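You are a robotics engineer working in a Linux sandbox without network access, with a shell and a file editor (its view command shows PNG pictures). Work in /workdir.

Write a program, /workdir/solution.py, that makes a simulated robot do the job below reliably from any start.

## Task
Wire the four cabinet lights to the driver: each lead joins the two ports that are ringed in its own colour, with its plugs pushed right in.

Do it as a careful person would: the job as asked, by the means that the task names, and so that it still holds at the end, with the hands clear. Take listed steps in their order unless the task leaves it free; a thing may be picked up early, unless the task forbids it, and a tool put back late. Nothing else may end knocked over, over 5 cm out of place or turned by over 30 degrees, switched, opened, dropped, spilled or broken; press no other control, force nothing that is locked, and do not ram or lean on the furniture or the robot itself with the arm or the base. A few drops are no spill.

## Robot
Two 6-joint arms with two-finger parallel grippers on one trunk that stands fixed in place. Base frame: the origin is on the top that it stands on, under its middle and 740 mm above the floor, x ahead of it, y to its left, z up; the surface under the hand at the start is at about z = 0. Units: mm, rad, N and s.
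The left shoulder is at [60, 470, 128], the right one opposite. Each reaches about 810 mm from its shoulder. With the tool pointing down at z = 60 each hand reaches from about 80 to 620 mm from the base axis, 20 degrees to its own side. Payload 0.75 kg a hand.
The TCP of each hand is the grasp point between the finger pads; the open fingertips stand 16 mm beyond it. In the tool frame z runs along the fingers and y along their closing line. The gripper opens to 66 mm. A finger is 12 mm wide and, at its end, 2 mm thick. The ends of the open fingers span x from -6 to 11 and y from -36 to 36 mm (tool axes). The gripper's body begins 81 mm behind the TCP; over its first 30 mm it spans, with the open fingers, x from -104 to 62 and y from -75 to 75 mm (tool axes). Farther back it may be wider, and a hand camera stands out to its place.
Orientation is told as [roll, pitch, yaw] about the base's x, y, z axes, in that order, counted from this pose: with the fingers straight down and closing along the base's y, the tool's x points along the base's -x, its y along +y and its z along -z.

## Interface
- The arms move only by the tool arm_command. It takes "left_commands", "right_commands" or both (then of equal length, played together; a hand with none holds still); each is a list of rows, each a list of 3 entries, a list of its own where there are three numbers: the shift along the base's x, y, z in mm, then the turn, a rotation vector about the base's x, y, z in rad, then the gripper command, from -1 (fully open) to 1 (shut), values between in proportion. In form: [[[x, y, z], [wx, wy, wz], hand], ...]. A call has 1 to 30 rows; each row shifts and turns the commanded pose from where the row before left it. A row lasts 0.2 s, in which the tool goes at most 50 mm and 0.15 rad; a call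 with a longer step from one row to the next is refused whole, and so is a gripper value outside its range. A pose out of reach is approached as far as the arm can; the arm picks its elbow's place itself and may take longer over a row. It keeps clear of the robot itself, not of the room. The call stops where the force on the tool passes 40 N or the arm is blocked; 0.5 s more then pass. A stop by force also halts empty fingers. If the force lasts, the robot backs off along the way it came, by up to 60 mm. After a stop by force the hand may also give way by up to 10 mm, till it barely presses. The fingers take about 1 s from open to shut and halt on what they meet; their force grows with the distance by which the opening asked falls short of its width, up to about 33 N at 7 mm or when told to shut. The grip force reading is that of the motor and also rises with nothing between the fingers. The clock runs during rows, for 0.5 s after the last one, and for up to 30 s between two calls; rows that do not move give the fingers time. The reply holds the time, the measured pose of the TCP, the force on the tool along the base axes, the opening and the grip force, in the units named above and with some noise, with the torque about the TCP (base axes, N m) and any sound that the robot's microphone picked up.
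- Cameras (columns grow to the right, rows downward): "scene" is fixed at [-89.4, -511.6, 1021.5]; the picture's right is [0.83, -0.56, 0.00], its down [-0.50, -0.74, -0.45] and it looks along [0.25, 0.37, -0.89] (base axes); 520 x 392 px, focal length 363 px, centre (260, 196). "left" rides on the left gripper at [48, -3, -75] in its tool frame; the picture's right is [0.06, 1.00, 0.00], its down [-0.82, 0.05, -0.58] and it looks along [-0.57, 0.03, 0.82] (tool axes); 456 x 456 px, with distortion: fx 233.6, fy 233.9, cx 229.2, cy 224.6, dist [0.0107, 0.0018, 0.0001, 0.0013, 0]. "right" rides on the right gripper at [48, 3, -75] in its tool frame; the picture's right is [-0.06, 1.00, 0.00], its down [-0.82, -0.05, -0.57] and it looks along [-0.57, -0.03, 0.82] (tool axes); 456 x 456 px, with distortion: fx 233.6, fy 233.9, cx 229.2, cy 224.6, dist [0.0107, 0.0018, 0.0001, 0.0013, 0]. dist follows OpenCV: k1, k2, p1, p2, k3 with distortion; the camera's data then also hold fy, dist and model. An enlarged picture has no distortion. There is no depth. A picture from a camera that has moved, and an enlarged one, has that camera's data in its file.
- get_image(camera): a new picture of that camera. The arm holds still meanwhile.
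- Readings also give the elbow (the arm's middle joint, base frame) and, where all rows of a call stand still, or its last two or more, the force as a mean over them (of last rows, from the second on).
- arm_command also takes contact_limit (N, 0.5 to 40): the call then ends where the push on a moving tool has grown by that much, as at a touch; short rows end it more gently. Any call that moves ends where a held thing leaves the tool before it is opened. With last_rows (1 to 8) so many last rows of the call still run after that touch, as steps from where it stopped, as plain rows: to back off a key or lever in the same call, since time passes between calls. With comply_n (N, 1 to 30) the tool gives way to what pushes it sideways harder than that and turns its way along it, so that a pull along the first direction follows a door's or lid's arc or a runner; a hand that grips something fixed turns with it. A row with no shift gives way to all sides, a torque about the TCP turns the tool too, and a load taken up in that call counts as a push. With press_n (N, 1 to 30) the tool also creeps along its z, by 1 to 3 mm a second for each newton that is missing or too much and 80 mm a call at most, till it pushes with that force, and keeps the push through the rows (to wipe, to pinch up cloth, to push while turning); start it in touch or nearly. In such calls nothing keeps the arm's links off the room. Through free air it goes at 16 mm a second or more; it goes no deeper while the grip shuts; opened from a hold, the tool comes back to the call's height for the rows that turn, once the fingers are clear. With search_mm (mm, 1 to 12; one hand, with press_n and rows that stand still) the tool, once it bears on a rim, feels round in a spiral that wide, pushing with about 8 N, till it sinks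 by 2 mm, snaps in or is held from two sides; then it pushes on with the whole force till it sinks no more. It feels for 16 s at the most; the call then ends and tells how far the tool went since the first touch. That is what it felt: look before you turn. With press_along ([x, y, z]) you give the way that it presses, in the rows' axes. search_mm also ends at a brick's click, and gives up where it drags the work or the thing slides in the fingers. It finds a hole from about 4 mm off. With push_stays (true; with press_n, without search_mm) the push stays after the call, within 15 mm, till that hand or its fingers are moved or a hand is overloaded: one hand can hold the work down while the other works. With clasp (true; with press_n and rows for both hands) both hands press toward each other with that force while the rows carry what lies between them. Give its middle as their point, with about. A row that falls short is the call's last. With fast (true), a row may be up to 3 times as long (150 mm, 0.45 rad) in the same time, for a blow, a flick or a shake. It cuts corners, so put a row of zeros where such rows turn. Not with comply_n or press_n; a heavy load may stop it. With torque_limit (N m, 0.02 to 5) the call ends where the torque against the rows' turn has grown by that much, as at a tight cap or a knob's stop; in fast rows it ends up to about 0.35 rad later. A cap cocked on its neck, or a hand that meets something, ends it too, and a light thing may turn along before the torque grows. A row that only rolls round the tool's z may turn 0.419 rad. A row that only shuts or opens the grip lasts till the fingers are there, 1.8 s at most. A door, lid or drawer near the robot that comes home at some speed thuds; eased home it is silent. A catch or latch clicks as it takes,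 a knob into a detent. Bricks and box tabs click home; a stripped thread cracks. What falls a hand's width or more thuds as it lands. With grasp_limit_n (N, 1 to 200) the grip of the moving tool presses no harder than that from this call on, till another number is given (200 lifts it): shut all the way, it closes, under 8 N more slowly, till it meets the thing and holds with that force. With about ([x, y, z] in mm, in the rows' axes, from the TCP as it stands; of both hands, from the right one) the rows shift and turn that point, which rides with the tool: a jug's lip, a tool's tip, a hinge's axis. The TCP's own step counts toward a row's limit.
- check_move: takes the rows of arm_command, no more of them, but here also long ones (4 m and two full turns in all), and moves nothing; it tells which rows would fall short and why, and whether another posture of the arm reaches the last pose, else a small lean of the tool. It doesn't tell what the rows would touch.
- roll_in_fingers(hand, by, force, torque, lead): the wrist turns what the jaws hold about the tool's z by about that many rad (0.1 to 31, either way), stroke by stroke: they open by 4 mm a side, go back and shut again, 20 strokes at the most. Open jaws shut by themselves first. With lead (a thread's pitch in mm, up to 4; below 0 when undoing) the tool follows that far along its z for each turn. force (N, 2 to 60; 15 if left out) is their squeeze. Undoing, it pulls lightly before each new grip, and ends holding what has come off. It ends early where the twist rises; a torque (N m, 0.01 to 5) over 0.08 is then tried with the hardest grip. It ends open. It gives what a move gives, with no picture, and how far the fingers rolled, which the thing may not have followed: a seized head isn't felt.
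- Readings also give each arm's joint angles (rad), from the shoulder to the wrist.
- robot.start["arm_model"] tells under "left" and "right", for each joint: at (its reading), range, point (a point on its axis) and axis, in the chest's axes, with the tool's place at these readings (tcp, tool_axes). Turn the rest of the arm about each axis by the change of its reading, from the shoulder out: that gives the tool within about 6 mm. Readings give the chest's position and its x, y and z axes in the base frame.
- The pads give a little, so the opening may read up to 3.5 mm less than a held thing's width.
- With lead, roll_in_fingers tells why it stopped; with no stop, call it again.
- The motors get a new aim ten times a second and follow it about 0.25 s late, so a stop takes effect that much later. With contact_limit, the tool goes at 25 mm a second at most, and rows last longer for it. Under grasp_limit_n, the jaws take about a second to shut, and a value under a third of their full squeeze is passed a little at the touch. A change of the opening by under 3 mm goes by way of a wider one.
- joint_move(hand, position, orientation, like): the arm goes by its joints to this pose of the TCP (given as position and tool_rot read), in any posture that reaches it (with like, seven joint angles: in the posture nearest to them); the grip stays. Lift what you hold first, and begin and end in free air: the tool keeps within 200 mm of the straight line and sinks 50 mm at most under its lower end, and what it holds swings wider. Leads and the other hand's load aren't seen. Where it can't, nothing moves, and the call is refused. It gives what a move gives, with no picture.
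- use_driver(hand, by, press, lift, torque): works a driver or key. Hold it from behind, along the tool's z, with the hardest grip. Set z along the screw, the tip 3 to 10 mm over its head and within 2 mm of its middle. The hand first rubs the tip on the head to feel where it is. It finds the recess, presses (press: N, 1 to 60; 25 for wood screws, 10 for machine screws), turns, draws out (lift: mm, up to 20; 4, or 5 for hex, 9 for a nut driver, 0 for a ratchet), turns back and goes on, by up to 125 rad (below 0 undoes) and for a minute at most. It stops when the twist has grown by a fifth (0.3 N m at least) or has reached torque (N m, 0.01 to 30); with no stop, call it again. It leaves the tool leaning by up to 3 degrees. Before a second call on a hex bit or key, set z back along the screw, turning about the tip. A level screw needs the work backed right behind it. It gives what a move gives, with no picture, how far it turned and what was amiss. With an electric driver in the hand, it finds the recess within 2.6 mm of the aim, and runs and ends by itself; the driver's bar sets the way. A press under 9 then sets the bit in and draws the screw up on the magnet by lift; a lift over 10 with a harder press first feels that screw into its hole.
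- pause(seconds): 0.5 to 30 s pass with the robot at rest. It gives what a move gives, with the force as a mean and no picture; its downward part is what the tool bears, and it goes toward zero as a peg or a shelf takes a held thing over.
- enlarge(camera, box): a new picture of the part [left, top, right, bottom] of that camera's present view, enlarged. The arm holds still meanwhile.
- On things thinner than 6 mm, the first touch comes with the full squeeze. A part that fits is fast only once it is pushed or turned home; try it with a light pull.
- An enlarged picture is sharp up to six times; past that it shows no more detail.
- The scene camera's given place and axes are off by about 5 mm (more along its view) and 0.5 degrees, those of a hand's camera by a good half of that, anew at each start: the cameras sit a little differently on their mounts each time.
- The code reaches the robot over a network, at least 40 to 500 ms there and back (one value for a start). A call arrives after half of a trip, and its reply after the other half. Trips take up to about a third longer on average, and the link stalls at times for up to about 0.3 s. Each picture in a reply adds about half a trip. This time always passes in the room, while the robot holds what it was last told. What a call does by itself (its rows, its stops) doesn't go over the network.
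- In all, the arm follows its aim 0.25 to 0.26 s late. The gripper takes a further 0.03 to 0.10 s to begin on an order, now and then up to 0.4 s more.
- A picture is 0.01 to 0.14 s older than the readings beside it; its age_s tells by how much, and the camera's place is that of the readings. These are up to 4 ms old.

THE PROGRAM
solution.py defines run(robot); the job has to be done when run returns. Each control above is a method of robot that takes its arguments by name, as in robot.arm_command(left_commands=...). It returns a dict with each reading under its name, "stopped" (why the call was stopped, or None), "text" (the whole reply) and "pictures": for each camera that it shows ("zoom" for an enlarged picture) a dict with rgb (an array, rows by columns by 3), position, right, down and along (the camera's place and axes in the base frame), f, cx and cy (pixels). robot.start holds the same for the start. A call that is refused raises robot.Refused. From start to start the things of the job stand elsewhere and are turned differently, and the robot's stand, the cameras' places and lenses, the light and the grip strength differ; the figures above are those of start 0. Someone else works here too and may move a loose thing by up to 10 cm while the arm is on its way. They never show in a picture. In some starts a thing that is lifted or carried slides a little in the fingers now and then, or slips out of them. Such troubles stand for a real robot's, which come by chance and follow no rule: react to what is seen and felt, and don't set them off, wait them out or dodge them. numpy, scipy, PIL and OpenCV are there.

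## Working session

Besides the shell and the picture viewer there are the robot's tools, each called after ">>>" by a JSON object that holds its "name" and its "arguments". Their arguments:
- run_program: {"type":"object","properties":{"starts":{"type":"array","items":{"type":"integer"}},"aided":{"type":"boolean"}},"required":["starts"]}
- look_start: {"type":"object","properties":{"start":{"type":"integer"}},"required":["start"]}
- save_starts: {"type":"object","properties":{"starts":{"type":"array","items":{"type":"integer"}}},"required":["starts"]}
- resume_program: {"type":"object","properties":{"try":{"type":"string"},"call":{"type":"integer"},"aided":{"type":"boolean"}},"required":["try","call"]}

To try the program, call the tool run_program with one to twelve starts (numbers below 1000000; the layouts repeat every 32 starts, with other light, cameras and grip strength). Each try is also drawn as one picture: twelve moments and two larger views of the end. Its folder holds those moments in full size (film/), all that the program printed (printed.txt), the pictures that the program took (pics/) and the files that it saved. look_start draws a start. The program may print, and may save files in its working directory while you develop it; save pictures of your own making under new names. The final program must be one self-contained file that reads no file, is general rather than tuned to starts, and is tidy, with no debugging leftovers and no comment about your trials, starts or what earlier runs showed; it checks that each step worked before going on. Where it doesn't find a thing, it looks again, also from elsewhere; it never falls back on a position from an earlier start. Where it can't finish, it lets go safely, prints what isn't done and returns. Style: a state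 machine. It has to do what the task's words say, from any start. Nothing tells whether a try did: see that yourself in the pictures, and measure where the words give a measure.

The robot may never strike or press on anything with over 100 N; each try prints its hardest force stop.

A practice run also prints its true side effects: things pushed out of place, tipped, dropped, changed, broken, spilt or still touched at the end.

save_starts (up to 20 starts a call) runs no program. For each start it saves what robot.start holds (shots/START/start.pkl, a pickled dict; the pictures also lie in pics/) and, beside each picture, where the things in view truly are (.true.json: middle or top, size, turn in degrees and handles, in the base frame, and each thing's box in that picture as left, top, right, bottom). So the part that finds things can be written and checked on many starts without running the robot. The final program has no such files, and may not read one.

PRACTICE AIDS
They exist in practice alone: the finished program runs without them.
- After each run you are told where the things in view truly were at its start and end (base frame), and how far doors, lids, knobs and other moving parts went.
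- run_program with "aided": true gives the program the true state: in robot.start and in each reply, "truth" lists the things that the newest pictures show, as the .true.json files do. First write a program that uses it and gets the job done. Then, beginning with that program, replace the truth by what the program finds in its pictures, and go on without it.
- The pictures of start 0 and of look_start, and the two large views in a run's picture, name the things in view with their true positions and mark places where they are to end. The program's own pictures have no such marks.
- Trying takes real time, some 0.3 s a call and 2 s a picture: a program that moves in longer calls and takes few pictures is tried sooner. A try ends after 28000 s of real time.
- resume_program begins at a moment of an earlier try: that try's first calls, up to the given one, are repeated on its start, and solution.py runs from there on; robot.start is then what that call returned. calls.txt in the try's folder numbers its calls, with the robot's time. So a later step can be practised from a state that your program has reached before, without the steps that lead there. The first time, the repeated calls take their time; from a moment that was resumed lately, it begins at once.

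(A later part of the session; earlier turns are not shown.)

```bash
cd /workdir && ls && wc -l src/*.py dev/*.py && cat src/p0_head.py src/p1_vision.py
```

```text
dev
pics
runs
shots
solution.py
src
start0
view
   69 src/p0_head.py
  297 src/p1_vision.py
  181 src/p1b_panel.py
  190 src/p2_arm.py
   14 src/p9_dev.py
   74 dev/base.py
   35 dev/e1.py
   17 dev/e2.py
   60 dev/ecommon.py
   34 dev/kin.py
   22 dev/lib.py
   12 dev/m.py
   18 dev/mont.py
   25 dev/t1.py
   45 dev/t2.py
   28 dev/t3.py
   12 dev/t4.py
   24 dev/t5.py
   16 dev/t6.py
    9 dev/t7.py
    7 dev/t8.py
 1189 total
import itertools

import cv2
import numpy as np
from scipy.ndimage import map_coordinates
from scipy.optimize import least_squares
from scipy.spatial.transform import Rotation

UP = np.array([0.0, 0.0, 1.0])
rad = np.radians


# ---------------------------------------------------------------- geometry

def unit(v):
    v = np.asarray(v, float)
    return v / np.maximum(np.linalg.norm(v, axis=-1, keepdims=True), 1e-9)


def norm(v):
    return float(np.linalg.norm(v))


def turn(rotvec):
    return Rotation.from_rotvec(rotvec).as_matrix()


def rotvec_of(matrix):
    return Rotation.from_matrix(matrix).as_rotvec()


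def rot_y(a):
    c, s = np.cos(a), np.sin(a)
    return np.array([[c, 0, s], [0, 1, 0], [-s, 0, c]])


def rot_z(a):
    c, s = np.cos(a), np.sin(a)
    return np.array([[c, -s, 0], [s, c, 0], [0, 0, 1]])


def heading(a):
    return np.array([np.cos(a), np.sin(a), 0.0])


def bearing(v):
    return float(np.arctan2(v[1], v[0]))


def wrap(a):
    return (a + np.pi) % (2 * np.pi) - np.pi


def angle_between(a, b):
    return float(np.arccos(np.clip(unit(a) @ unit(b), -1, 1)))


def shortest_turn(a, b):
    """The least rotation that takes direction a to direction b."""
    return turn(unit(np.cross(a, b)) * angle_between(a, b))


FINGERS_DOWN = np.diag([-1.0, 1.0, -1.0])


def leaning(azimuth, lean):
    """Tool axes with the camera's side towards `azimuth`; a lean above 0 lowers that side."""
    return rot_z(azimuth + np.pi) @ rot_y(-lean) @ FINGERS_DOWN


# ---------------------------------------------------------------- pictures

HUES = {"red": (2, 9, 16), "yellow": (50, 14, 22), "green": (128, 22, 40), "blue": (219, 16, 30)}


class View:
    """A picture with its camera, placed in the base frame as the arm reads it."""

    def __init__(self, picture):
        self.rgb = cv2.GaussianBlur(np.asarray(picture["rgb"], np.float32), (0, 0), 0.7)
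        self.pos = np.array(picture["position"], float)
        axes = np.stack([picture["right"], picture["down"], picture["along"]], 1)
        self.axes = Rotation.from_matrix(axes).as_matrix()
        self.focal = np.array([picture["f"], picture.get("fy", picture["f"])], float)
        self.centre = np.array([picture["cx"], picture["cy"]], float) - 0.5
        self.dist = np.array(picture.get("dist", np.zeros(5)), float)
        self.size = np.array(self.rgb.shape[1::-1])
        self._tints = {}

    def depth(self, points):
        return (np.asarray(points) - self.pos) @ self.axes[:, 2]

    def project(self, points):
        local = (np.asarray(points, float) - self.pos) @ self.axes
        xy = np.clip(local[..., :2] / np.maximum(local[..., 2:], 1.0), -2, 2)
        if self.dist.any():
            k1, k2, p1, p2, k3 = self.dist
            x, y = xy[..., 0], xy[..., 1]
            r2 = np.minimum(x * x + y * y, 2.5)
            gain = 1 + r2 * (k1 + r2 * (k2 + r2 * k3))
            xy = np.stack([x * gain + 2 * p1 * x * y + p2 * (r2 + 2 * x * x),
                           y * gain + p1 * (r2 + 2 * y * y) + 2 * p2 * x * y], -1)
        return xy * self.focal + self.centre

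    def rays(self, pixels):
        xy = (np.asarray(pixels, float).reshape(-1, 1, 2) - self.centre) / self.focal
        xy = cv2.undistortPoints(xy, np.eye(3), self.dist)[:, 0]
        return np.c_[xy, np.ones(len(xy))] @ self.axes.T

    def on_level(self, pixels, z):
        rays = self.rays(pixels)
        return self.pos + rays * ((z - self.pos[2]) / np.minimum(rays[:, 2:], -1e-3))

    def shows(self, pixels, margin=2):
        return ((pixels >= margin) & (pixels <= self.size - 1 - margin)).all(-1)

    def pixels_per_mm(self, point):
        return self.focal[0] / max(float(self.depth(point)), 20.0)

    def tint(self, colour):
        """How strongly each pixel has this colour: its saturation, where the hue is right."""
        if colour not in self._tints:
            hue, full, none = HUES[colour]
            hsv = cv2.cvtColor(self.rgb / 255, cv2.COLOR_RGB2HSV)
            off = np.abs((hsv[..., 0] - hue + 180) % 360 - 180)
            gate = np.clip((none - off) / (none - full), 0, 1)
            lit = np.clip((hsv[..., 2] - 0.07) / 0.1, 0, 1)
            self._tints[colour] = (hsv[..., 1] * gate * lit).astype(np.float32)
        return self._tints[colour]

    def whiteness(self):
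        """1 where a pixel is light and without colour, 0 where it is dark or coloured."""
        if "white" not in self._tints:
            high, low = self.rgb.max(2), self.rgb.min(2)
            grey = np.clip((0.3 - (high - low) / (high + 1)) / 0.15, 0, 1)
            self._tints["white"] = (grey * np.clip((high - 80) / 60, 0, 1)).astype(np.float32)
        return self._tints["white"]


def sample(image, pixels):
    """Bilinear samples of a picture at an array of pixel positions."""
    shape = pixels.shape[:-1]
    flat = pixels.reshape(-1, 2).astype(np.float32)
    rows = -(-len(flat) // 1024)
    grid = np.zeros((rows * 1024, 2), np.float32)
    grid[:len(flat)] = flat
    out = cv2.remap(image, grid.reshape(rows, 1024, 2), None, cv2.INTER_LINEAR,
                    borderMode=cv2.BORDER_REPLICATE)
    return out.reshape((-1,) + image.shape[2:])[:len(flat)].reshape(shape + image.shape[2:])


def find_edges(view, colour, pixels, normals, reach, least=0.09):
    """Along each outward normal, where the colour ends. Gives the places, whether each is
    a clear edge, and the colour just outside it."""
    step, half = 0.5, 6
    n = int(np.ceil(reach / step))
    along = np.arange(-n - half, n + half + 1) * step
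    track = pixels[:, None] + normals[:, None] * along[None, :, None]
    tint = sample(view.tint(colour), track)
    total = np.concatenate([np.zeros((len(pixels), 1)), np.cumsum(tint, 1)], 1)
    mid = np.arange(half, half + 2 * n + 1)
    inside = (total[:, mid] - total[:, mid - half]) / half
    outside = (total[:, mid + half + 1] - total[:, mid + 1]) / half
    fall = inside - outside
    best = np.argmax(fall * (1 - 0.35 * (along[mid] / max(reach, 1)) ** 2), 1)
    index = np.arange(len(pixels))
    coarse = along[mid][best]
    good = (fall[index, best] > least) & (inside[index, best] > 0.25)

    # The edge itself lies where a pixel is an even mixture of the two sides.
    fine = np.arange(-8, 9) * step
    rgb = sample(view.rgb, pixels[:, None] + normals[:, None] * (coarse[:, None] + fine)[..., None])
    inner, outer = rgb[:, :3].mean(1), rgb[:, -3:].mean(1)
    across = inner - outer
    share = np.einsum("ijk,ik->ij", rgb - outer[:, None], across) / ((across ** 2).sum(1)[:, None] + 1)
    shift = np.clip(share[:, 2:-2], 0, 1).sum(1) * step - 6.5 * step
    found = pixels + normals * (coarse + np.clip(shift, -2, 2))[:, None]
    return found, good & view.shows(found, 4), outer


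def image_normals(view, points, outward, tangents):
    """Unit normals in the picture of a curve in space, on the side of `outward`."""
    base = view.project(points)
    along = unit(view.project(points + 0.1 * tangents) - base)
    normals = np.stack([along[:, 1], -along[:, 0]], 1)
    side = np.sign(((view.project(points + 0.1 * outward) - base) * normals).sum(1))
    return base, normals * side[:, None]


# ---------------------------------------------------------------- plugs

PIN_LENGTH, PIN_RADIUS = 9.5, 2.75
BODY_LENGTH, BODY_RADIUS = 24.0, 6.5
SLEEVE_LENGTH, SLEEVE_RADII = 10.0, (4.4, 2.7)


class Plug:
    """A plug's pose: the middle of the face that the pin stands on, and the way the pin points."""

    def __init__(self, face, axis, quality=0.0):
        self.face, self.axis, self.quality = np.array(face, float), unit(axis), quality

    def at(self, s):
        return self.face + self.axis * s

    @property
    def tip(self):
        return self.at(PIN_LENGTH)

    @property
    def middle(self):
        return self.at(-BODY_LENGTH / 2)

    @property
    def tail(self):
        return self.at(-BODY_LENGTH - SLEEVE_LENGTH)

    def moved(self, axes, shift):
        return Plug(axes @ self.face + shift, axes @ self.axis, self.quality)


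def plug_outline(plug, eye):
    """Points of the coloured part's outline seen from `eye`, with their outward
    directions, tangents and the name of the stretch that each belongs to."""
    a = plug.axis
    offset = eye - plug.face
    ahead = offset @ a
    near = offset - ahead * a
    distance = max(norm(near), 2 * BODY_RADIUS)
    near = unit(near)
    side = np.cross(a, near)
    parts = []

    def flank(name, s, r):
        for sign in (1, -1):
            k = (r / distance)[:, None]
            out = k * near + sign * np.sqrt(1 - k * k) * side
            parts.append((plug.face + s[:, None] * a + r[:, None] * out, out, np.tile(a, (len(s), 1)), name))

    def rim(name, s, t, sign, way):
        t = t[:, None] / BODY_RADIUS
        c = np.sqrt(1 - t * t)
        points = plug.at(s) + BODY_RADIUS * (sign * c * near + t * side)
        parts.append((points, np.tile(way * a, (len(t), 1)), c * side - sign * t * near, name))

    flank("flank", np.linspace(-1, -23, 23), np.full(23, BODY_RADIUS))
    s = np.linspace(0.3, 0.9, 6)
    flank("sleeve", -BODY_LENGTH - s * SLEEVE_LENGTH, SLEEVE_RADII[0] + s * np.diff(SLEEVE_RADII))
    t = np.array([3.4, 3.9, 4.4, 4.9, 5.3, 5.7])
    rim("front", 0.0, np.r_[t, -t], 1 if ahead < 0 else -1, 1)
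    rim("neck", 0.0, np.linspace(-2.6, 2.6, 7), 1, 1)
    t = np.array([5.2, 5.5, 5.8])
    rim("rear", -BODY_LENGTH, np.r_[t, -t], 1 if ahead > -BODY_LENGTH else -1, -1)
    names = np.concatenate([[p[3]] * len(p[0]) for p in parts])
    return [np.concatenate([p[k] for p in parts]) for k in range(3)] + [names]


def fit_plug(view, colour, guess, prior, reaches=(3.0, 2.0, 1.0, 0.6), usable=None):
    """Fit a plug's outline to the picture. `prior(plug)` gives further residuals."""
    plug = guess
    for reach in reaches:
        scale = view.pixels_per_mm(plug.middle)
        points, outward, tangents, names = plug_outline(plug, view.pos)
        pixels, normals = image_normals(view, points, outward, tangents)
        found, good, _ = find_edges(view, colour, pixels, normals, max(reach * scale, 1.5))
        wanted = view.shows(pixels, 4)
        if (view.pos - plug.face) @ plug.axis > 0:
            wanted &= names != "neck"
        if usable:
            wanted &= usable(points, pixels, names)
        good &= wanted
        if good.sum() < 10:
            return Plug(plug.face, plug.axis, 0.0)
        across = np.linalg.svd(plug.axis[None])[2][1:]
        tolerance = max(0.5, 0.25 * reach * scale) if reach > 0.7 else 0.5

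        def varied(x, base=plug, across=across):
            axis = unit(base.axis + 0.05 * x[3:] @ across)
            return Plug(base.middle + x[:3] + axis * BODY_LENGTH / 2, axis)

        def misses(x):
            model = view.project(plug_outline(varied(x), view.pos)[0])
            return ((model - found) * normals).sum(1)

        def cost(x):
            miss = misses(x)[good] / tolerance
            return np.r_[np.sign(miss) * np.sqrt(np.log1p(miss ** 2)), prior(varied(x))]

        x = least_squares(cost, np.zeros(5), method="lm", max_nfev=90).x
        close = good & (np.abs(misses(x)) < max(1.0, 0.25 * scale))
        plug = varied(x)
        plug.quality = close.sum() / max(wanted.sum(), 1)
    return plug


def patch(s_range, t_values, count):
    s, t = np.meshgrid(np.linspace(*s_range, count), t_values)
    return np.stack([s.ravel(), t.ravel()], 1)


PLUG_PATCHES = {
    "front": patch((-11, -2), (-4.5, -2, 2, 4.5), 3),
    "back": patch((-22, -13), (-4.5, -2, 2, 4.5), 3),
    "sleeve": patch((-32, -26), (-1, 1), 3),
    "pin": patch((3, 7), (-1, 1), 3),
    "left": patch((-22, -2), (9, 10.5), 5),
    "right": patch((-22, -2), (-9, -10.5), 5),
    "waist": patch((-34, -28), (-6.5, 6.5), 3),
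}


def plug_candidates(view, colour, level, most=6):
    """Places in the picture that look like a plug lying with its axis at height `level`."""
    tint = view.tint(colour)
    rows, columns = np.nonzero(cv2.erode(tint, np.ones((3, 3), np.uint8)) > 0.3)
    if not len(rows):
        return []
    spots = view.on_level(np.c_[columns, rows], level)
    spots = spots[np.linalg.norm(spots - view.pos, axis=1) < 650]
    spots = np.unique(np.round(spots / [2, 2, 1]), axis=0) * [2, 2, 1]
    if not len(spots):
        return []
    circle = np.array([4.2 * heading(a) for a in np.arange(8) * np.pi / 4])
    thick = np.sort(sample(tint, view.project(spots[:, None] + circle)), 1)[:, 1]
    spots = spots[np.argsort(-thick)[:min(int((thick > 0.27).sum()), 2500)]]
    if not len(spots):
        return []

    yaws = np.arange(36) * np.pi / 18
    scores = np.zeros((len(spots), len(yaws)))
    for k, yaw in enumerate(yaws):
        frame = np.stack([heading(yaw), heading(yaw + np.pi / 2)])
        mean = {name: sample(tint, view.project(spots[:, None] + (points + [12, 0]) @ frame)).mean(1)
                for name, points in PLUG_PATCHES.items()}
        body = np.minimum(np.minimum(mean["front"], mean["back"]), mean["sleeve"] * 1.3)
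        around = 0.4 * mean["pin"] + 0.2 * (mean["left"] + mean["right"] + mean["waist"])
        scores[:, k] = body - around
    best = scores.max(1)
    found = []
    while len(found) < most and best.max() > 0.12:
        i = int(np.argmax(best))
        axis = heading(yaws[np.argmax(scores[i])])
        found.append(Plug(spots[i] + 12 * axis, axis, best[i]))
        best[np.linalg.norm(spots - spots[i], axis=1) < 11] = 0
    return found


def lying_plugs(view, colour, levels=(BODY_RADIUS,), level_doubt=12.0):
    """The plugs of a colour that lie in this picture, the best fit first."""
    plugs = []
    for level in levels:
        for guess in plug_candidates(view, colour, level):
            def prior(plug, level=level):
                return [(plug.middle[2] - level) / level_doubt, plug.axis[2] / 0.05]

            plug = fit_plug(view, colour, guess, prior)
            pin = sample(view.tint(colour), view.project([plug.at(s) for s in (4, 5.5, 7)])).mean()
            if plug.quality > 0.55 and pin < 0.3:
                plugs.append(plug)
    plugs.sort(key=lambda p: -p.quality)
    kept = []
    for plug in plugs:
        if all(angle_between(plug.middle - view.pos, k.middle - view.pos) * view.depth(k.middle) > 9 for k in kept):
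            kept.append(plug)
    return kept
```

```bash
cd /workdir && cat src/p1b_panel.py src/p2_arm.py src/p9_dev.py
```

```text
# ---------------------------------------------------------------- ports and panel

RING_OUTER, RING_INNER = 12.5, 6.0
# The ports on the panel (along it, across it, height): the driver's row, then the lights' row.
PORTS = np.array([[u, -50.0, 42.0] for u in (-75, -25, 25, 75)]
                 + [[u, 23.0, 33.5] for u in (-150, -50, 50, 150)])


def circle(radius, count, phase=0.0):
    a = (np.arange(count) + phase) * 2 * np.pi / count
    return radius * np.stack([np.cos(a), np.sin(a), np.zeros(count)], 1)


def ring_scores(view, colour, centres, axes=np.eye(3), size=1.0):
    """How well a ring of this colour on a white ground fits at each of the centres."""
    def read(image, radius, count):
        return sample(image, view.project(centres[:, None] + circle(radius * size, count) @ axes.T))

    tint = view.tint(colour)
    band = np.minimum(np.minimum(read(tint, 8.0, 16), read(tint, 10.7, 16)), 0.45).mean(1)
    outside = read(view.whiteness(), 14.3, 16).mean(1)
    inside = np.minimum(read(tint, 4.0, 6), 0.45).mean(1)
    return band / 0.45 * (0.3 + 0.7 * outside) * (1 - 0.5 * inside / 0.45)


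def fit_rings(view, origin, axes, rings, prior, reaches):
    """Fit the pose of a set of rings, each given as (colour, centre in the set's own frame).
    Gives the pose and, for each ring, the share of its edge that was found in place."""
    spokes = circle(1.0, 36)
    tangents = np.cross(UP, spokes)
    shares = np.zeros(len(rings))
    for reach in reaches:
        model, found, normals, good, owner, scales = [], [], [], [], [], []
        for k, (colour, centre) in enumerate(rings):
            scale = view.pixels_per_mm(origin + axes @ centre)
            for radius, way, every in ((RING_OUTER, 1, 1), (RING_INNER, -1, 2)):
                local = centre + radius * spokes[::every]
                pixels, normal = image_normals(view, origin + local @ axes.T,
                                               way * spokes[::every] @ axes.T, tangents[::every] @ axes.T)
                edge, clear, beyond = find_edges(view, colour, pixels, normal, max(reach * scale, 1.5))
                white = (np.ptp(beyond, axis=1) < 0.3 * beyond.max(1)) & (beyond.max(1) > 90)
                for store, value in ((model, local), (found, edge), (normals, normal), (good, clear & white)):
                    store.append(value)
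                owner.append(np.full(len(local), k))
                scales.append(np.full(len(local), scale))
        model, found, normals, good, owner, scales = map(np.concatenate, (model, found, normals, good, owner, scales))
        if good.sum() < 12:
            return origin, axes, np.zeros(len(rings))
        pivot = model[good].mean(0)
        tolerance = np.maximum(0.5, 0.25 * reach * scales) if reach > 0.7 else 0.5

        def varied(x, origin=origin, axes=axes, pivot=pivot):
            turned = turn(0.02 * x[3:]) @ axes
            return origin + axes @ pivot + x[:3] - turned @ pivot, turned

        def misses(x):
            o, a = varied(x)
            return ((view.project(o + model @ a.T) - found) * normals).sum(1)

        def cost(x):
            miss = (misses(x) / tolerance)[good]
            return np.r_[np.sign(miss) * np.sqrt(np.log1p(miss ** 2)), prior(*varied(x)), 0.01 * x]

        x = least_squares(cost, np.zeros(6), method="lm", max_nfev=120).x
        close = good & (np.abs(misses(x)) < np.maximum(1.0, 0.2 * scales))
        shares = np.array([close[owner == k].mean() for k in range(len(rings))])
        origin, axes = varied(x)
    return origin, axes, shares


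class Port:
    def __init__(self, centre, normal, quality):
        self.centre, self.normal, self.quality = centre, normal, quality


def find_port(view, colour, near, normal, radius):
    """The ring of this colour within `radius` mm of `near`, or None."""
    axes = shortest_turn(UP, normal)
    sight = unit(near - view.pos)
    frame = np.linalg.svd(sight[None])[2]
    across = np.arange(-radius, radius + 0.1, 1.2)
    deep = np.arange(-radius, radius + 0.1, 6.0) if radius > 6 else np.array([-3.0, 0.0, 3.0])
    centres = near + np.stack(np.meshgrid(deep, across, across), -1).reshape(-1, 3) @ frame
    scores = ring_scores(view, colour, centres, axes)
    if scores.max() < 0.25:
        return None

    def prior(_, fitted):
        return np.cross(fitted[:, 2], normal) / 0.05

    centre, axes, shares = fit_rings(view, centres[np.argmax(scores)], axes, [(colour, np.zeros(3))],
                                     prior, (2.0, 1.2, 0.7, 0.4))
    return Port(centre, axes[:, 2], shares[0]) if shares[0] > 0.3 else None


class Panel:
    """The panel's pose and the colour of each of its ports."""

    def __init__(self, origin, axes, colours):
        self.origin, self.axes, self.colours = origin, axes, colours

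    def place(self, local):
        return self.origin + np.asarray(local) @ self.axes.T

    def local(self, points):
        return (np.asarray(points) - self.origin) @ self.axes

    def port(self, index):
        return self.place(PORTS[index])


def rings_in(view):
    """The rings that a picture from above shows, as (colour, place, score)."""
    rings = []
    for colour in HUES:
        rows, columns = np.nonzero(view.tint(colour) > 0.3)
        if not len(rows):
            continue
        spots = view.on_level(np.c_[columns, rows], 38.0)
        spots = spots[np.linalg.norm(spots - view.pos, axis=1) < 600]
        spots = np.unique(np.round(spots / [4, 4, 1]), axis=0) * [4, 4, 1]
        spots = (spots[:, None] + circle(9.0, 8)).reshape(-1, 3)
        spots = np.unique(np.round(spots / [1.5, 1.5, 1]), axis=0) * [1.5, 1.5, 1]
        if not len(spots):
            continue
        scores = np.max([ring_scores(view, colour, spots, size=s) for s in (0.92, 1.0, 1.08)], 0)
        for _ in range(3):
            i = int(np.argmax(scores))
            if scores[i] < 0.3:
                break
            rings.append((colour, spots[i], scores[i]))
            scores[np.linalg.norm(spots - spots[i], axis=1) < 25] = 0
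    return rings


def find_panel(view, colours):
    """The panel in a picture from above, or None. `colours` holds the ports' colours as far
    as they are known; the panel that comes back knows those of the rings seen too."""
    rings = rings_in(view)
    best, best_score = None, 0.0
    places = np.array([r[1] for r in rings])
    flat = np.array([r[1][0] + 1j * r[1][1] for r in rings])
    slots = PORTS[:, 0] + 1j * PORTS[:, 1]
    for (a, b), (i, j) in itertools.product(itertools.combinations(range(len(rings)), 2),
                                            itertools.permutations(range(len(PORTS)), 2)):
        gain = (flat[b] - flat[a]) / (slots[j] - slots[i])
        if not 0.85 < abs(gain) < 1.18:
            continue
        away = np.abs((flat[a] + (slots - slots[i]) * gain)[:, None] - flat)
        pairs = [(s, r) for s, r in enumerate(away.argmin(1))
                 if away[s, r] < 14 and colours[s] in (None, rings[r][0])]
        score = sum(1 - away[s, r] / 40 for s, r in pairs)
        if score > best_score and len(pairs) >= 4 and pairs[0][0] < 4 <= pairs[-1][0]:
            best, best_score = (pairs, np.angle(gain)), score
    if best is None:
        return None
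    pairs, yaw = best
    seen, matched = np.array(pairs).T
    axes = rot_z(yaw)
    origin = places[matched].mean(0) - axes @ PORTS[seen].mean(0)
    pixels = view.project(places[matched])

    def prior(o, a):
        return np.r_[np.cross(a[:, 2], UP) / 0.05, o[2] / 15.0]

    def cost(x):
        o, a = origin + x[:3], turn(x[3:]) @ axes
        return np.r_[(view.project(o + PORTS[seen] @ a.T) - pixels).ravel() / 1.5, prior(o, a)]

    x = least_squares(cost, np.zeros(6), loss="soft_l1").x
    origin, axes, shares = fit_rings(view, origin + x[:3], turn(x[3:]) @ axes,
                                     [(rings[r][0], PORTS[s]) for s, r in pairs], prior, (2.5, 1.5, 0.7))
    if (shares > 0.3).sum() < 4:
        return None
    colours = list(colours)
    for (s, r), share in zip(pairs, shares):
        if share > 0.3:
            colours[s] = rings[r][0]
    return Panel(origin, axes, colours)


# ---------------------------------------------------------------- arms

UPPER_ARM, FOREARM, HAND = np.array([59.55, 0.0, 300.0]), 300.0, 199.7
FULL_GAP = 66.0
FINGER_CORNER = np.array([8.5, 0.0, 15.0])     # the fingertips' corner on the camera's side
FINGER_HEEL = np.array([-4.0, 0.0, 15.5])      # and the one on the other side


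class Arm:
    """One arm: its readings, its kinematics, its camera and its moves."""

    def __init__(self, robot, side):
        self.robot, self.side = robot, side
        self.sign = -1 if side == "left" else 1
        model = robot.start["arm_model"][side]
        self.joint_index = [0, 1, 3, 4, 5, 6]
        self.limits = np.array(model["range"])[self.joint_index]
        self.shoulder = np.array(model["point"][1]) + robot.start["chest position"]
        self.camera_shift = np.zeros(3)
        self.grip = -1.0
        self.read(robot.start)
        self.aim = (self.pos, self.axes)

    def read(self, reply):
        side = self.side
        self.pos = np.array(reply[side + "_position"], float)
        self.axes = Rotation.from_euler("xyz", reply[side + "_tool_rot"]).as_matrix() @ FINGERS_DOWN
        self.joints = np.array(reply[side + "_joint angles"])[self.joint_index]
        self.force = np.array(reply[side + "_force"], float)
        self.gap = float(reply[side + "_finger_gap"])
        self.reply = reply

    # kinematics

    def forward(self, q):
        s = self.sign
        axes = rot_z(s * q[0]) @ rot_y(q[1])
        wrist = self.shoulder + axes @ UPPER_ARM
        axes = axes @ rot_y(q[2])
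        wrist = wrist + axes[:, 2] * FOREARM
        axes = axes @ rot_z(s * q[3]) @ rot_y(q[4]) @ rot_z(s * q[5])
        return wrist + axes[:, 2] * HAND, axes

    def postures(self, pos, axes, margin=0.0):
        s = self.sign
        wrist = pos - axes[:, 2] * HAND - self.shoulder
        upper, kink = norm(UPPER_ARM), np.arctan2(UPPER_ARM[0], UPPER_ARM[2])
        cosine = (wrist @ wrist - upper ** 2 - FOREARM ** 2) / (2 * upper * FOREARM)
        if abs(cosine) >= 1:
            return []
        bend = np.arccos(cosine)
        waist = bearing(wrist)
        lift = (np.arctan2(norm(wrist[:2]), wrist[2])
                - np.arctan2(FOREARM * np.sin(bend), upper + FOREARM * cosine) - kink)
        m = (rot_z(waist) @ rot_y(lift + bend + kink)).T @ axes
        found = []
        for flip in (1, -1):
            q = np.array([s * waist, lift, bend + kink, s * np.arctan2(flip * m[1, 2], flip * m[0, 2]),
                          flip * np.arccos(np.clip(m[2, 2], -1, 1)),
                          s * np.arctan2(flip * m[2, 1], -flip * m[2, 0])])
            if (q > self.limits[:, 0] + margin).all() and (q < self.limits[:, 1] - margin).all():
                found.append(q)
        return found

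    def posture(self, pos, axes, like=None, margin=0.0):
        like = self.joints if like is None else like
        return min(self.postures(pos, axes, margin), key=lambda q: np.abs(q - like).sum(), default=None)

    # moves

    def play(self, path, gap=None, **options):
        """Send the commanded pose through the poses of `path`; tells whether it got to the end."""
        if gap is not None:
            self.grip = float(np.clip(1 - 2 * gap / FULL_GAP, -1, 1))
        for first in range(0, len(path), 30):
            rows = self.rows(path[first:first + 30])
            reply = self.robot.arm_command(**{self.side + "_commands": rows}, **options)
            self.read(reply)
            self.aim = path[first:first + 30][-1]
            trace(self, reply, options)
            if reply["stopped"] or "out of reach" in reply["text"] or "press_n" in options:
                self.aim = (self.pos, self.axes)
                return False
        return True

    def rows(self, path):
        return [[(b[0] - a[0]).tolist(), rotvec_of(b[1] @ a[1].T).tolist(), self.grip]
                for a, b in zip([self.aim] + path, path)]

    def line(self, pos, axes=None, step=35.0, start=None):
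        pos0, axes0 = start or self.aim
        shift = np.asarray(pos, float) - pos0
        spin = np.zeros(3) if axes is None else rotvec_of(axes @ axes0.T)
        n = int(max(1, np.ceil(norm(shift) / step), np.ceil(norm(spin) / 0.13)))
        return [(pos0 + shift * k / n, turn(spin * k / n) @ axes0) for k in range(1, n + 1)]

    def sweep(self, q0, q1, step=40.0):
        """Poses along a straight line in joint space."""
        n = 1
        while True:
            path = [self.forward(q0 + (q1 - q0) * k / n) for k in range(n + 1)]
            over = max(max(norm(b[0] - a[0]) / step, norm(rotvec_of(b[1] @ a[1].T)) / 0.135)
                       for a, b in zip(path, path[1:]))
            if over <= 1:
                return path[1:]
            n = max(n + 1, int(n * over))

    def shift(self, by, step=35.0, gap=None, rest=0, **options):
        path = self.line(self.aim[0] + by, step=step)
        return self.play(path + path[-1:] * rest, gap, **options)

    def set_gap(self, gap, rest=4):
        self.play([self.aim] * rest, gap)

    # pictures

    def _view(self, picture):
        view = View(picture)
        view.pos = view.pos + self.axes @ self.camera_shift
        return view

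    def look(self):
        self.last_view = self._view(self.robot.get_image(camera=self.side)["pictures"][self.side])
        self.lens = (self.last_view, self.pos, self.axes)
        return self.last_view

    def zoom(self, point, half_width):
        """An enlarged picture round a point, `half_width` mm to each side of it."""
        view, pos, axes = self.lens
        then = pos + axes @ self.axes.T @ (point - self.pos)
        half = float(np.clip(half_width * view.pixels_per_mm(then), 38, 200))
        centre = np.clip(view.project(then), half, view.size - half)
        box = np.r_[centre - half, centre + half].round().astype(int).tolist()
        return self._view(self.robot.enlarge(camera=self.side, box=box)["pictures"]["zoom"])

    def find_fingers(self, view):
        """Where the open fingertips show the camera to sit, as a shift in the tool frame."""
        corners = []
        for sign in (-1, 1):
            expected = view.project(self.pos + self.axes @ (FINGER_CORNER + [0, sign * self.gap / 2, 0]))
            half = int(13 * view.pixels_per_mm(self.pos))
            left, top = (expected - half).astype(int)
            if left < 0 or top < 0:
                return None
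            light = view.rgb[top:top + 2 * half, left:left + 2 * half].max(2)
            light = cv2.resize(light, None, fx=4, fy=4, interpolation=cv2.INTER_CUBIC)
            ground, finger = np.percentile(light, [50, 10])
            if ground < finger + 30:
                return None
            dark = (light < 0.6 * ground + 0.4 * finger).astype(np.uint8)
            _, labels, stats, _ = cv2.connectedComponentsWithStats(dark)
            rows, columns = np.nonzero(labels == 1 + np.argmax(stats[1:, cv2.CC_STAT_AREA]))
            i = np.argmax(-rows - 0.7 * sign * columns)
            corners.append((np.array([columns[i], rows[i]]) + 0.5) / 4 - 0.5 + [left, top])
        rays = view.rays(corners) @ self.axes
        between = np.stack([rays[1], -rays[0]], 1)
        depths = np.linalg.lstsq(between, [0, self.gap + 0.3, 0], rcond=None)[0]
        seen = self.axes.T @ (view.pos - self.pos) + (rays[1] * depths[0] + rays[0] * depths[1]) / 2
        shift = self.camera_shift + FINGER_CORNER - seen
        return shift if norm(between @ depths - [0, self.gap + 0.3, 0]) < 1.5 and norm(shift) < 14 else None

    def held_plug(self, view, colour, guess):
        """The plug between the fingers, in the tool frame, starting from `guess` in that frame."""
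        def usable(points, pixels, names):
            local = (points - self.pos) @ self.axes
            beyond_tips = (local - FINGER_CORNER) @ guess.axis > 0.6
            behind = (local - FINGER_HEEL) @ [0.96, 0, -0.29] < -1.0
            return (names != "flank") | beyond_tips | behind

        def prior(plug):
            local = self.in_tool(plug)
            return [local.middle[1] / 0.7, local.axis[1] / 0.015, np.cross(local.axis, guess.axis)[1] / 0.12]

        best = None
        for slide, reach in ((0, 2.0), (4, 3.0), (-4, 3.0), (8, 3.0), (-8, 3.0)):
            start = self.in_base(Plug(guess.at(slide), guess.axis))
            plug = fit_plug(view, colour, start, prior, (reach, 1.5, 0.8, 0.4), usable)
            if best is None or plug.quality > best.quality:
                best = plug
            if best.quality > 0.8:
                break
        return self.in_tool(best)

    def in_tool(self, plug):
        return plug.moved(self.axes.T, -self.axes.T @ self.pos)

    def in_base(self, plug):
        return plug.moved(self.axes, self.pos)


import pickle, time
np.set_printoptions(precision=2, suppress=True, linewidth=200)


def trace(arm, r, options):
    extra = [l for l in r['text'].split('\n') if not l.startswith(('left_', 'right_', 'clock', 'chest')) and 'joints allow' not in l]
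    print('   %s t%.0f' % (arm.side[0], r['clock']), 'p', arm.pos, 'lag', arm.pos - arm.aim[0], 'F', arm.force, 'gap', arm.gap, r[arm.side + '_grasp_force'], 'q', arm.joints, options or '', r['stopped'] or '', extra or '')


def truth(r, name):
    for t in r.get('truth', []):
        if name in t['name'] and 'plug' in t['name']:
            print('      truth', t['name'], t['centre'], 'tilt', t['tilt'], 'yaw', t['yaw'], t['foot_top_z'])
```

```bash
cd /workdir && cat dev/ecommon.py dev/e2.py dev/lib.py dev/m.py dev/last.sh
```

```text
def jgo(arm, pos, axes, gap=None):
    q0 = arm.posture(*arm.aim); q1 = arm.posture(np.array(pos, float), axes, q0)
    return arm.play(arm.sweep(q0, q1), gap)

def grasp_pose(plug, lean, lead=4.5):
    axes = leaning(bearing(plug.axis), -lean)
    d = heading(bearing(plug.axis))
    pos = plug.face - d * lead - d * (d @ (axes @ FINGER_CORNER))
    pos[2] = plug.middle[2] - BODY_RADIUS - (axes @ FINGER_HEEL)[2]
    return pos, axes

def to(arm, pos, axes, **kw):
    return arm.play(arm.line(pos + (arm.aim[0] - arm.pos), axes @ arm.axes.T @ arm.aim[1], kw.pop('step', 35)), **kw)

def survey(arm):
    for p, az in (([230, 60, 230], 100), ([240, 90, 200], 130)):
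        jgo(arm, np.array(p) * [1, -arm.sign, 1], leaning(rad(-az * arm.sign), rad(-15)))
        panel = find_panel(arm.look(), [None] * 8)
        if panel: print(panel.origin, panel.colours); return panel

def pick(arm, col, plug, lean=rad(38)):
    for up in (60, 22):
        pos, axes = grasp_pose(plug, lean)
        if up == 60: jgo(arm, pos + UP * up, axes, gap=28)
        else: to(arm, pos + UP * up, axes)
        v = arm.zoom(plug.middle, 40)
        plug = min(lying_plugs(v, col), key=lambda p: norm(p.face - plug.face)); print('plug', plug.face, plug.axis, plug.quality)
    pos, axes = grasp_pose(plug, lean)
    to(arm, pos - UP * 1.5, axes, step=6)
    arm.set_gap(0, 6); arm.shift(UP * 30, step=10); arm.shift(UP * 70)
    held = Plug([10, 0, 18], [np.cos(lean), 0, np.sin(lean)])
    held = arm.held_plug(arm.zoom(arm.in_base(held).at(-10), 27), col, held); print('held', held.face, held.axis, held.quality)
    return held

def over(held, port_c, normal, az, height):
    axes = leaning(az, rad(52)); axes = shortest_turn(axes @ held.axis, -normal) @ axes
    return port_c + normal * height - axes @ held.tip, axes

def measure(arm, col, held, port, radius, half):
    w = arm.in_base(held)
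    v = arm.zoom((w.tail + port.centre - port.normal * 8) / 2, half)
    held = arm.held_plug(v, col, held); port = find_port(v, col, port.centre, port.normal, radius); w = arm.in_base(held)
    d = w.tip - port.centre; hgt = d @ port.normal
    print('  held', held.face, held.axis, '%.2f' % held.quality, 'port', port.centre, port.normal, '%.2f' % port.quality, 'OFF', d - hgt * port.normal, 'h %.2f' % hgt, 'tilt %.1f' % np.degrees(angle_between(w.axis, -port.normal)))
    return held, port, d - hgt * port.normal, hgt

def hover(arm, col, held, panel, index, az, err=np.zeros(3)):
    port = Port(panel.port(index), panel.axes[:, 2], 0)
    jgo(arm, *over(held, port.centre, port.normal, az, 70))
    arm.play(arm.line(*over(held, port.centre, port.normal, az, 32)))
    held, port, off, h = measure(arm, col, held, port, 24, 55)
    to(arm, *over(held, port.centre + err, port.normal, az, 12), step=10)
    for k in range(4):
        held, port, off, h = measure(arm, col, held, port, 6, 38)
        if norm(off - err) < 0.8 and h < 7: break
        pos, axes = over(held, port.centre + err, port.normal, az, 4)
        goal = pos + arm.aim[0] - arm.pos; gax = axes @ arm.axes.T @ arm.aim[1]
        arm.play(arm.line(goal + UP * 18, gax, 18) + arm.line(goal, gax, 6, start=(goal + UP * 18, gax)))
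    return held, port

def run(robot):
    arm = Arm(robot, 'left'); other = Arm(robot, 'right'); col = 'red'
    jgo(other, [350, -300, 200], leaning(np.pi, 0))
    panel = survey(arm)
    jgo(arm, [360, 450, 200], leaning(rad(-90), rad(-38)))
    v = arm.look(); s = arm.find_fingers(v); print('shift', s); arm.camera_shift = s
    v = arm.zoom(np.array([380, 450, 0.]), 140)
    held = pick(arm, col, lying_plugs(v, col)[0])
    held, port = hover(arm, col, held, panel, 1, rad(95))
    for k in range(9):
        arm.shift(-port.normal * 3, step=1.5, rest=2)
        if k % 2 == 0: measure(arm, col, held, port, 6, 35)
    truth(arm.reply, col)
    arm.set_gap(24, 5); arm.zoom(port.centre + UP * 15, 35)
    arm.shift(UP * 8, step=4); arm.shift(-arm.axes[:, 2] * 60 + UP * 20); arm.zoom(port.centre + UP * 15, 35); truth(arm.reply, col)
    arm.shift(UP * 100); arm.look()
import sys,glob,json,pickle,time,os
exec(''.join(open(f).read() for f in sorted(glob.glob('/workdir/src/p*.py'))),globals())
np.set_printoptions(precision=2,suppress=True,linewidth=200)
def loadpic(f):
    c=json.load(open(f.replace('.png','.json'))); c['rgb']=cv2.imread(f)[...,::-1].copy(); return c
def loadview(f): return View(loadpic(f))
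def canvas(v,k=2): return cv2.resize(np.clip(v.rgb,0,255).astype(np.uint8),None,fx=k,fy=k,interpolation=cv2.INTER_CUBIC)
def dots(im,px,col=(255,0,255),k=2,r=1):
    for p in np.asarray(px).reshape(-1,2): cv2.circle(im,(int((p[0]+.5)*k*16-8),int((p[1]+.5)*k*16-8)),r*16,col,-1,cv2.LINE_AA,4)
def mont(ims,cols,path='view/a.png',scale=1):
    h=max(i.shape[0] for i in ims); w=max(i.shape[1] for i in ims); rows=(len(ims)+cols-1)//cols
    M=np.zeros((rows*h,cols*w,3),np.uint8)
    for k,i in enumerate(ims): M[k//cols*h:k//cols*h+i.shape[0],k%cols*w:k%cols*w+i.shape[1]]=i
    if scale!=1: M=cv2.resize(M,None,fx=scale,fy=scale,interpolation=cv2.INTER_AREA)
    cv2.imwrite('/workdir/'+path,M[...,::-1])
class Fake:
    def __init__(s,start): s.start=start
def fake_arm(side,view,start=0,shift=np.zeros(3)):
    """arm whose tool pose is derived from a view's camera pose"""
    d=pickle.load(open(f'/workdir/shots/{start%32}/start.pkl','rb')); a=Arm(Fake(d),side); v0=View(d['pictures'][side])
    Rct=a.axes.T@v0.axes; c=a.axes.T@(v0.pos-a.pos)
    a.axes=view.axes@Rct.T; a.pos=view.pos-a.axes@c; view.pos=view.pos+a.axes@shift; return a
import sys,cv2,glob,numpy as np,os
# usage: m.py out cols scale files...
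out,cols,scale=sys.argv[1],int(sys.argv[2]),float(sys.argv[3])
ims=[]
for f in sys.argv[4:]:
    im=cv2.imread(f); im=cv2.resize(im,None,fx=scale,fy=scale,interpolation=cv2.INTER_AREA if scale<1 else cv2.INTER_CUBIC)
    cv2.putText(im,os.path.basename(f)[:-4],(4,14),0,0.5,(255,0,255),1); ims.append(im)
h=max(i.shape[0] for i in ims); w=max(i.shape[1] for i in ims)
rows=(len(ims)+cols-1)//cols
M=np.zeros((rows*h,cols*w,3),np.uint8)
for k,i in enumerate(ims): M[k//cols*h:k//cols*h+i.shape[0],k%cols*w:k%cols*w+i.shape[1]]=i
cv2.imwrite('view/'+out+'.png',M)
#!/bin/bash
# montage of the last run's pictures: last.sh cols scale [first] [last]
R=$(ls -d /workdir/runs/* | tail -1); cd /workdir
python3 dev/m.py a $1 $2 $(ls $R/pics/*.png | tail -n +4 | sed -n "${3:-1},${4:-999}p")
```

```bash
cd /workdir && sed -i 's/held, port, off, h = measure(arm, col, held, port, 24, 55)/held, port, off, h = measure(arm, col, held, port, 40, 65)/' dev/ecommon.py && cat src/p*.py dev/ecommon.py dev/e2.py > solution.py
```

```text
(no output)
```

>>> {"name": "run_program", "arguments": {"starts": [0], "aided": true}}

```text
start 0: the program crashed; ended at 32 s after 18 calls; force stops 0; side effects: wi red lead b is still touched; picture: runs/010_start0/film.png
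truly, at the start (base frame, mm): red light lead middle [321.0, 550.0, 3.0]; red barrel plug middle [315.0, 446.0, 7.0], turned -53.0 degrees; red barrel plug middle [356.0, 454.0, 7.0], turned -165.0 degrees; yellow light lead middle [242.0, 593.0, 3.0]; yellow barrel plug middle [217.0, 475.0, 6.0], turned -10.0 degrees; yellow barrel plug middle [278.0, 514.0, 6.0], turned 179.0 degrees; green light lead middle [437.0, -457.0, 3.0]; green barrel plug middle [416.0, -356.0, 7.0], turned -170.0 degrees; green barrel plug middle [458.0, -356.0, 7.0], turned -27.0 degrees; blue light lead middle [285.0, -461.0, 3.0]; blue barrel plug middle [239.0, -369.0, 7.0], turned -29.0 degrees; blue barrel plug middle [279.0, -358.0, 7.0], turned 3.0 degrees; cabinet light panel middle [251.0, 49.0, 21.0], turned -108.0 degrees
truly, at the end (base frame, mm): red light lead middle [278.0, 139.0, 87.0]; red barrel plug middle [294.0, 273.0, 9.0], turned -157.0 degrees; red barrel plug middle [193.0, 84.0, 100.0], turned -91.0 degrees; yellow light lead middle [242.0, 593.0, 3.0]; yellow barrel plug middle [278.0, 514.0, 6.0], turned 179.0 degrees; green light lead middle [437.0, -457.0, 3.0]; green barrel plug middle [416.0, -356.0, 7.0], turned -170.0 degrees; green barrel plug middle [458.0, -356.0, 7.0], turned -27.0 degrees; blue light lead middle [285.0, -461.0, 3.0]; blue barrel plug middle [279.0, -358.0, 7.0], turned 3.0 degrees; cabinet light panel middle [251.0, 49.0, 21.0], turned -108.0 degrees
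   r t2 p [ 351.7 -299.6  204. ] lag [1.7 0.4 4. ] F [7.5 5.1 2.7] gap 66.1 0.0 q [ 0.52 -0.07  1.73  0.01  1.48  0.52]   
   l t5 p [229.6  59.2 228.5] lag [-0.4 -0.8 -1.5] F [-5.8 14.5 -7.1] gap 66.1 0.0 q [ 1.2   0.53  0.82 -0.04  2.05 -0.2 ]   
[233.17  42.79   1.82] ['yellow', 'red', 'blue', 'green', 'red', 'yellow', 'green', 'blue']
   l t11 p [360.2 449.6 201.8] lag [ 0.2 -0.4  1.8] F [7.3 1.9 0.7] gap 66.1 0.0 q [-0.32 -0.1   1.92  0.61  1.58  1.17]   
shift [-1.55  2.44 -0.06]
   l t14 p [366.4 454.5  76.8] lag [ 1.08 -0.25  5.43] F [ 1.  -0.3  3.7] gap 28.1 0.1 q [-0.34  0.04  2.21  0.71  1.13  1.01]   
plug [364.47 442.71   9.16] [ 0.19 -0.98  0.01] 0.9879518072289156
   l t16 p [360.4 462.3  40.7] lag [ 0.97 -0.7   6.96] F [ 1.9 -1.1  4.3] gap 28.1 0.1 q [-0.39  0.12  2.28  0.78  1.05  0.87]   
plug [363.21 444.77   7.68] [ 0.2  -0.98 -0.02] 1.0
   l t18 p [356.9 464.4  16.6] lag [-1.24 -1.09  8.95] F [-0.1  0.   8.7] gap 27.7 0.0 q [-0.4   0.18  2.31  0.82  0.99  0.78]   
   l t21 p [359.  465.7  16.4] lag [0.86 0.21 8.75] F [ 2.1 -1.5  6.4] gap 11.3 32.8 q [-0.41  0.19  2.31  0.83  0.98  0.78]   
   l t22 p [352.6 464.1  37.3] lag [-5.54 -1.39 -0.35] F [ 1.5  0.7 -6.2] gap 11.3 33.0 q [-0.41  0.12  2.3   0.78  1.04  0.86]   
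   l t23 p [353.  464.5 105.5] lag [-5.14 -0.99 -2.15] F [ 0.2  0.4 -5.1] gap 11.3 33.2 q [-0.41 -0.05  2.21  0.7   1.24  1.05]   
held [10.42  0.83 18.73] [ 0.79 -0.    0.61] 0.8604651162790697
   l t30 p [199.4  95.4 140.4] lag [ 0.96  0.65 -2.97] F [ 6.8 -5.8 -0.4] gap 11.5 33.0 q [ 1.02 -0.17  2.35  1.33  0.41 -1.57]   
   l t31 p [199.7  94.9 111. ] lag [2.64 0.93 5.6 ] F [1.3 0.4 3.9] gap 11.5 32.7 q [ 1.02 -0.1   2.41  1.68  0.4  -1.95]   
Traceback (most recent call last):
  File "solution.py", line 821, in run
    held, port = hover(arm, col, held, panel, 1, rad(95))
                 ~~~~~^^^^^^^^^^^^^^^^^^^^^^^^^^^^^^^^^^^
  File "solution.py", line 803, in hover
    held, port, off, h = measure(arm, col, held, port, 40, 65)
                         ~~~~~~~^^^^^^^^^^^^^^^^^^^^^^^^^^^^^^
  File "solution.py", line 795, in measure
    d = w.tip - port.centre; hgt = d @ port.normal
                ^^^^^^^^^^^
AttributeError: 'NoneType' object has no attribute 'centre'
```

```bash
cd /workdir && ls runs/010_start0/pics && bash dev/last.sh 3 1 && cat runs/010_start0/calls.txt | tail -5
```

```text
000_left.json
000_left.png
000_right.json
000_right.png
000_scene.json
000_scene.png
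004_left.json
004_left.png
007_left.json
007_left.png
008_zoom.json
008_zoom.png
010_zoom.json
010_zoom.png
012_zoom.json
012_zoom.png
018_zoom.json
018_zoom.png
023_zoom.json
023_zoom.png
14 23.2 s arm_command
15 23.5 s enlarge
16 29.9 s arm_command
17 31.1 s arm_command
18 31.4 s enlarge
```

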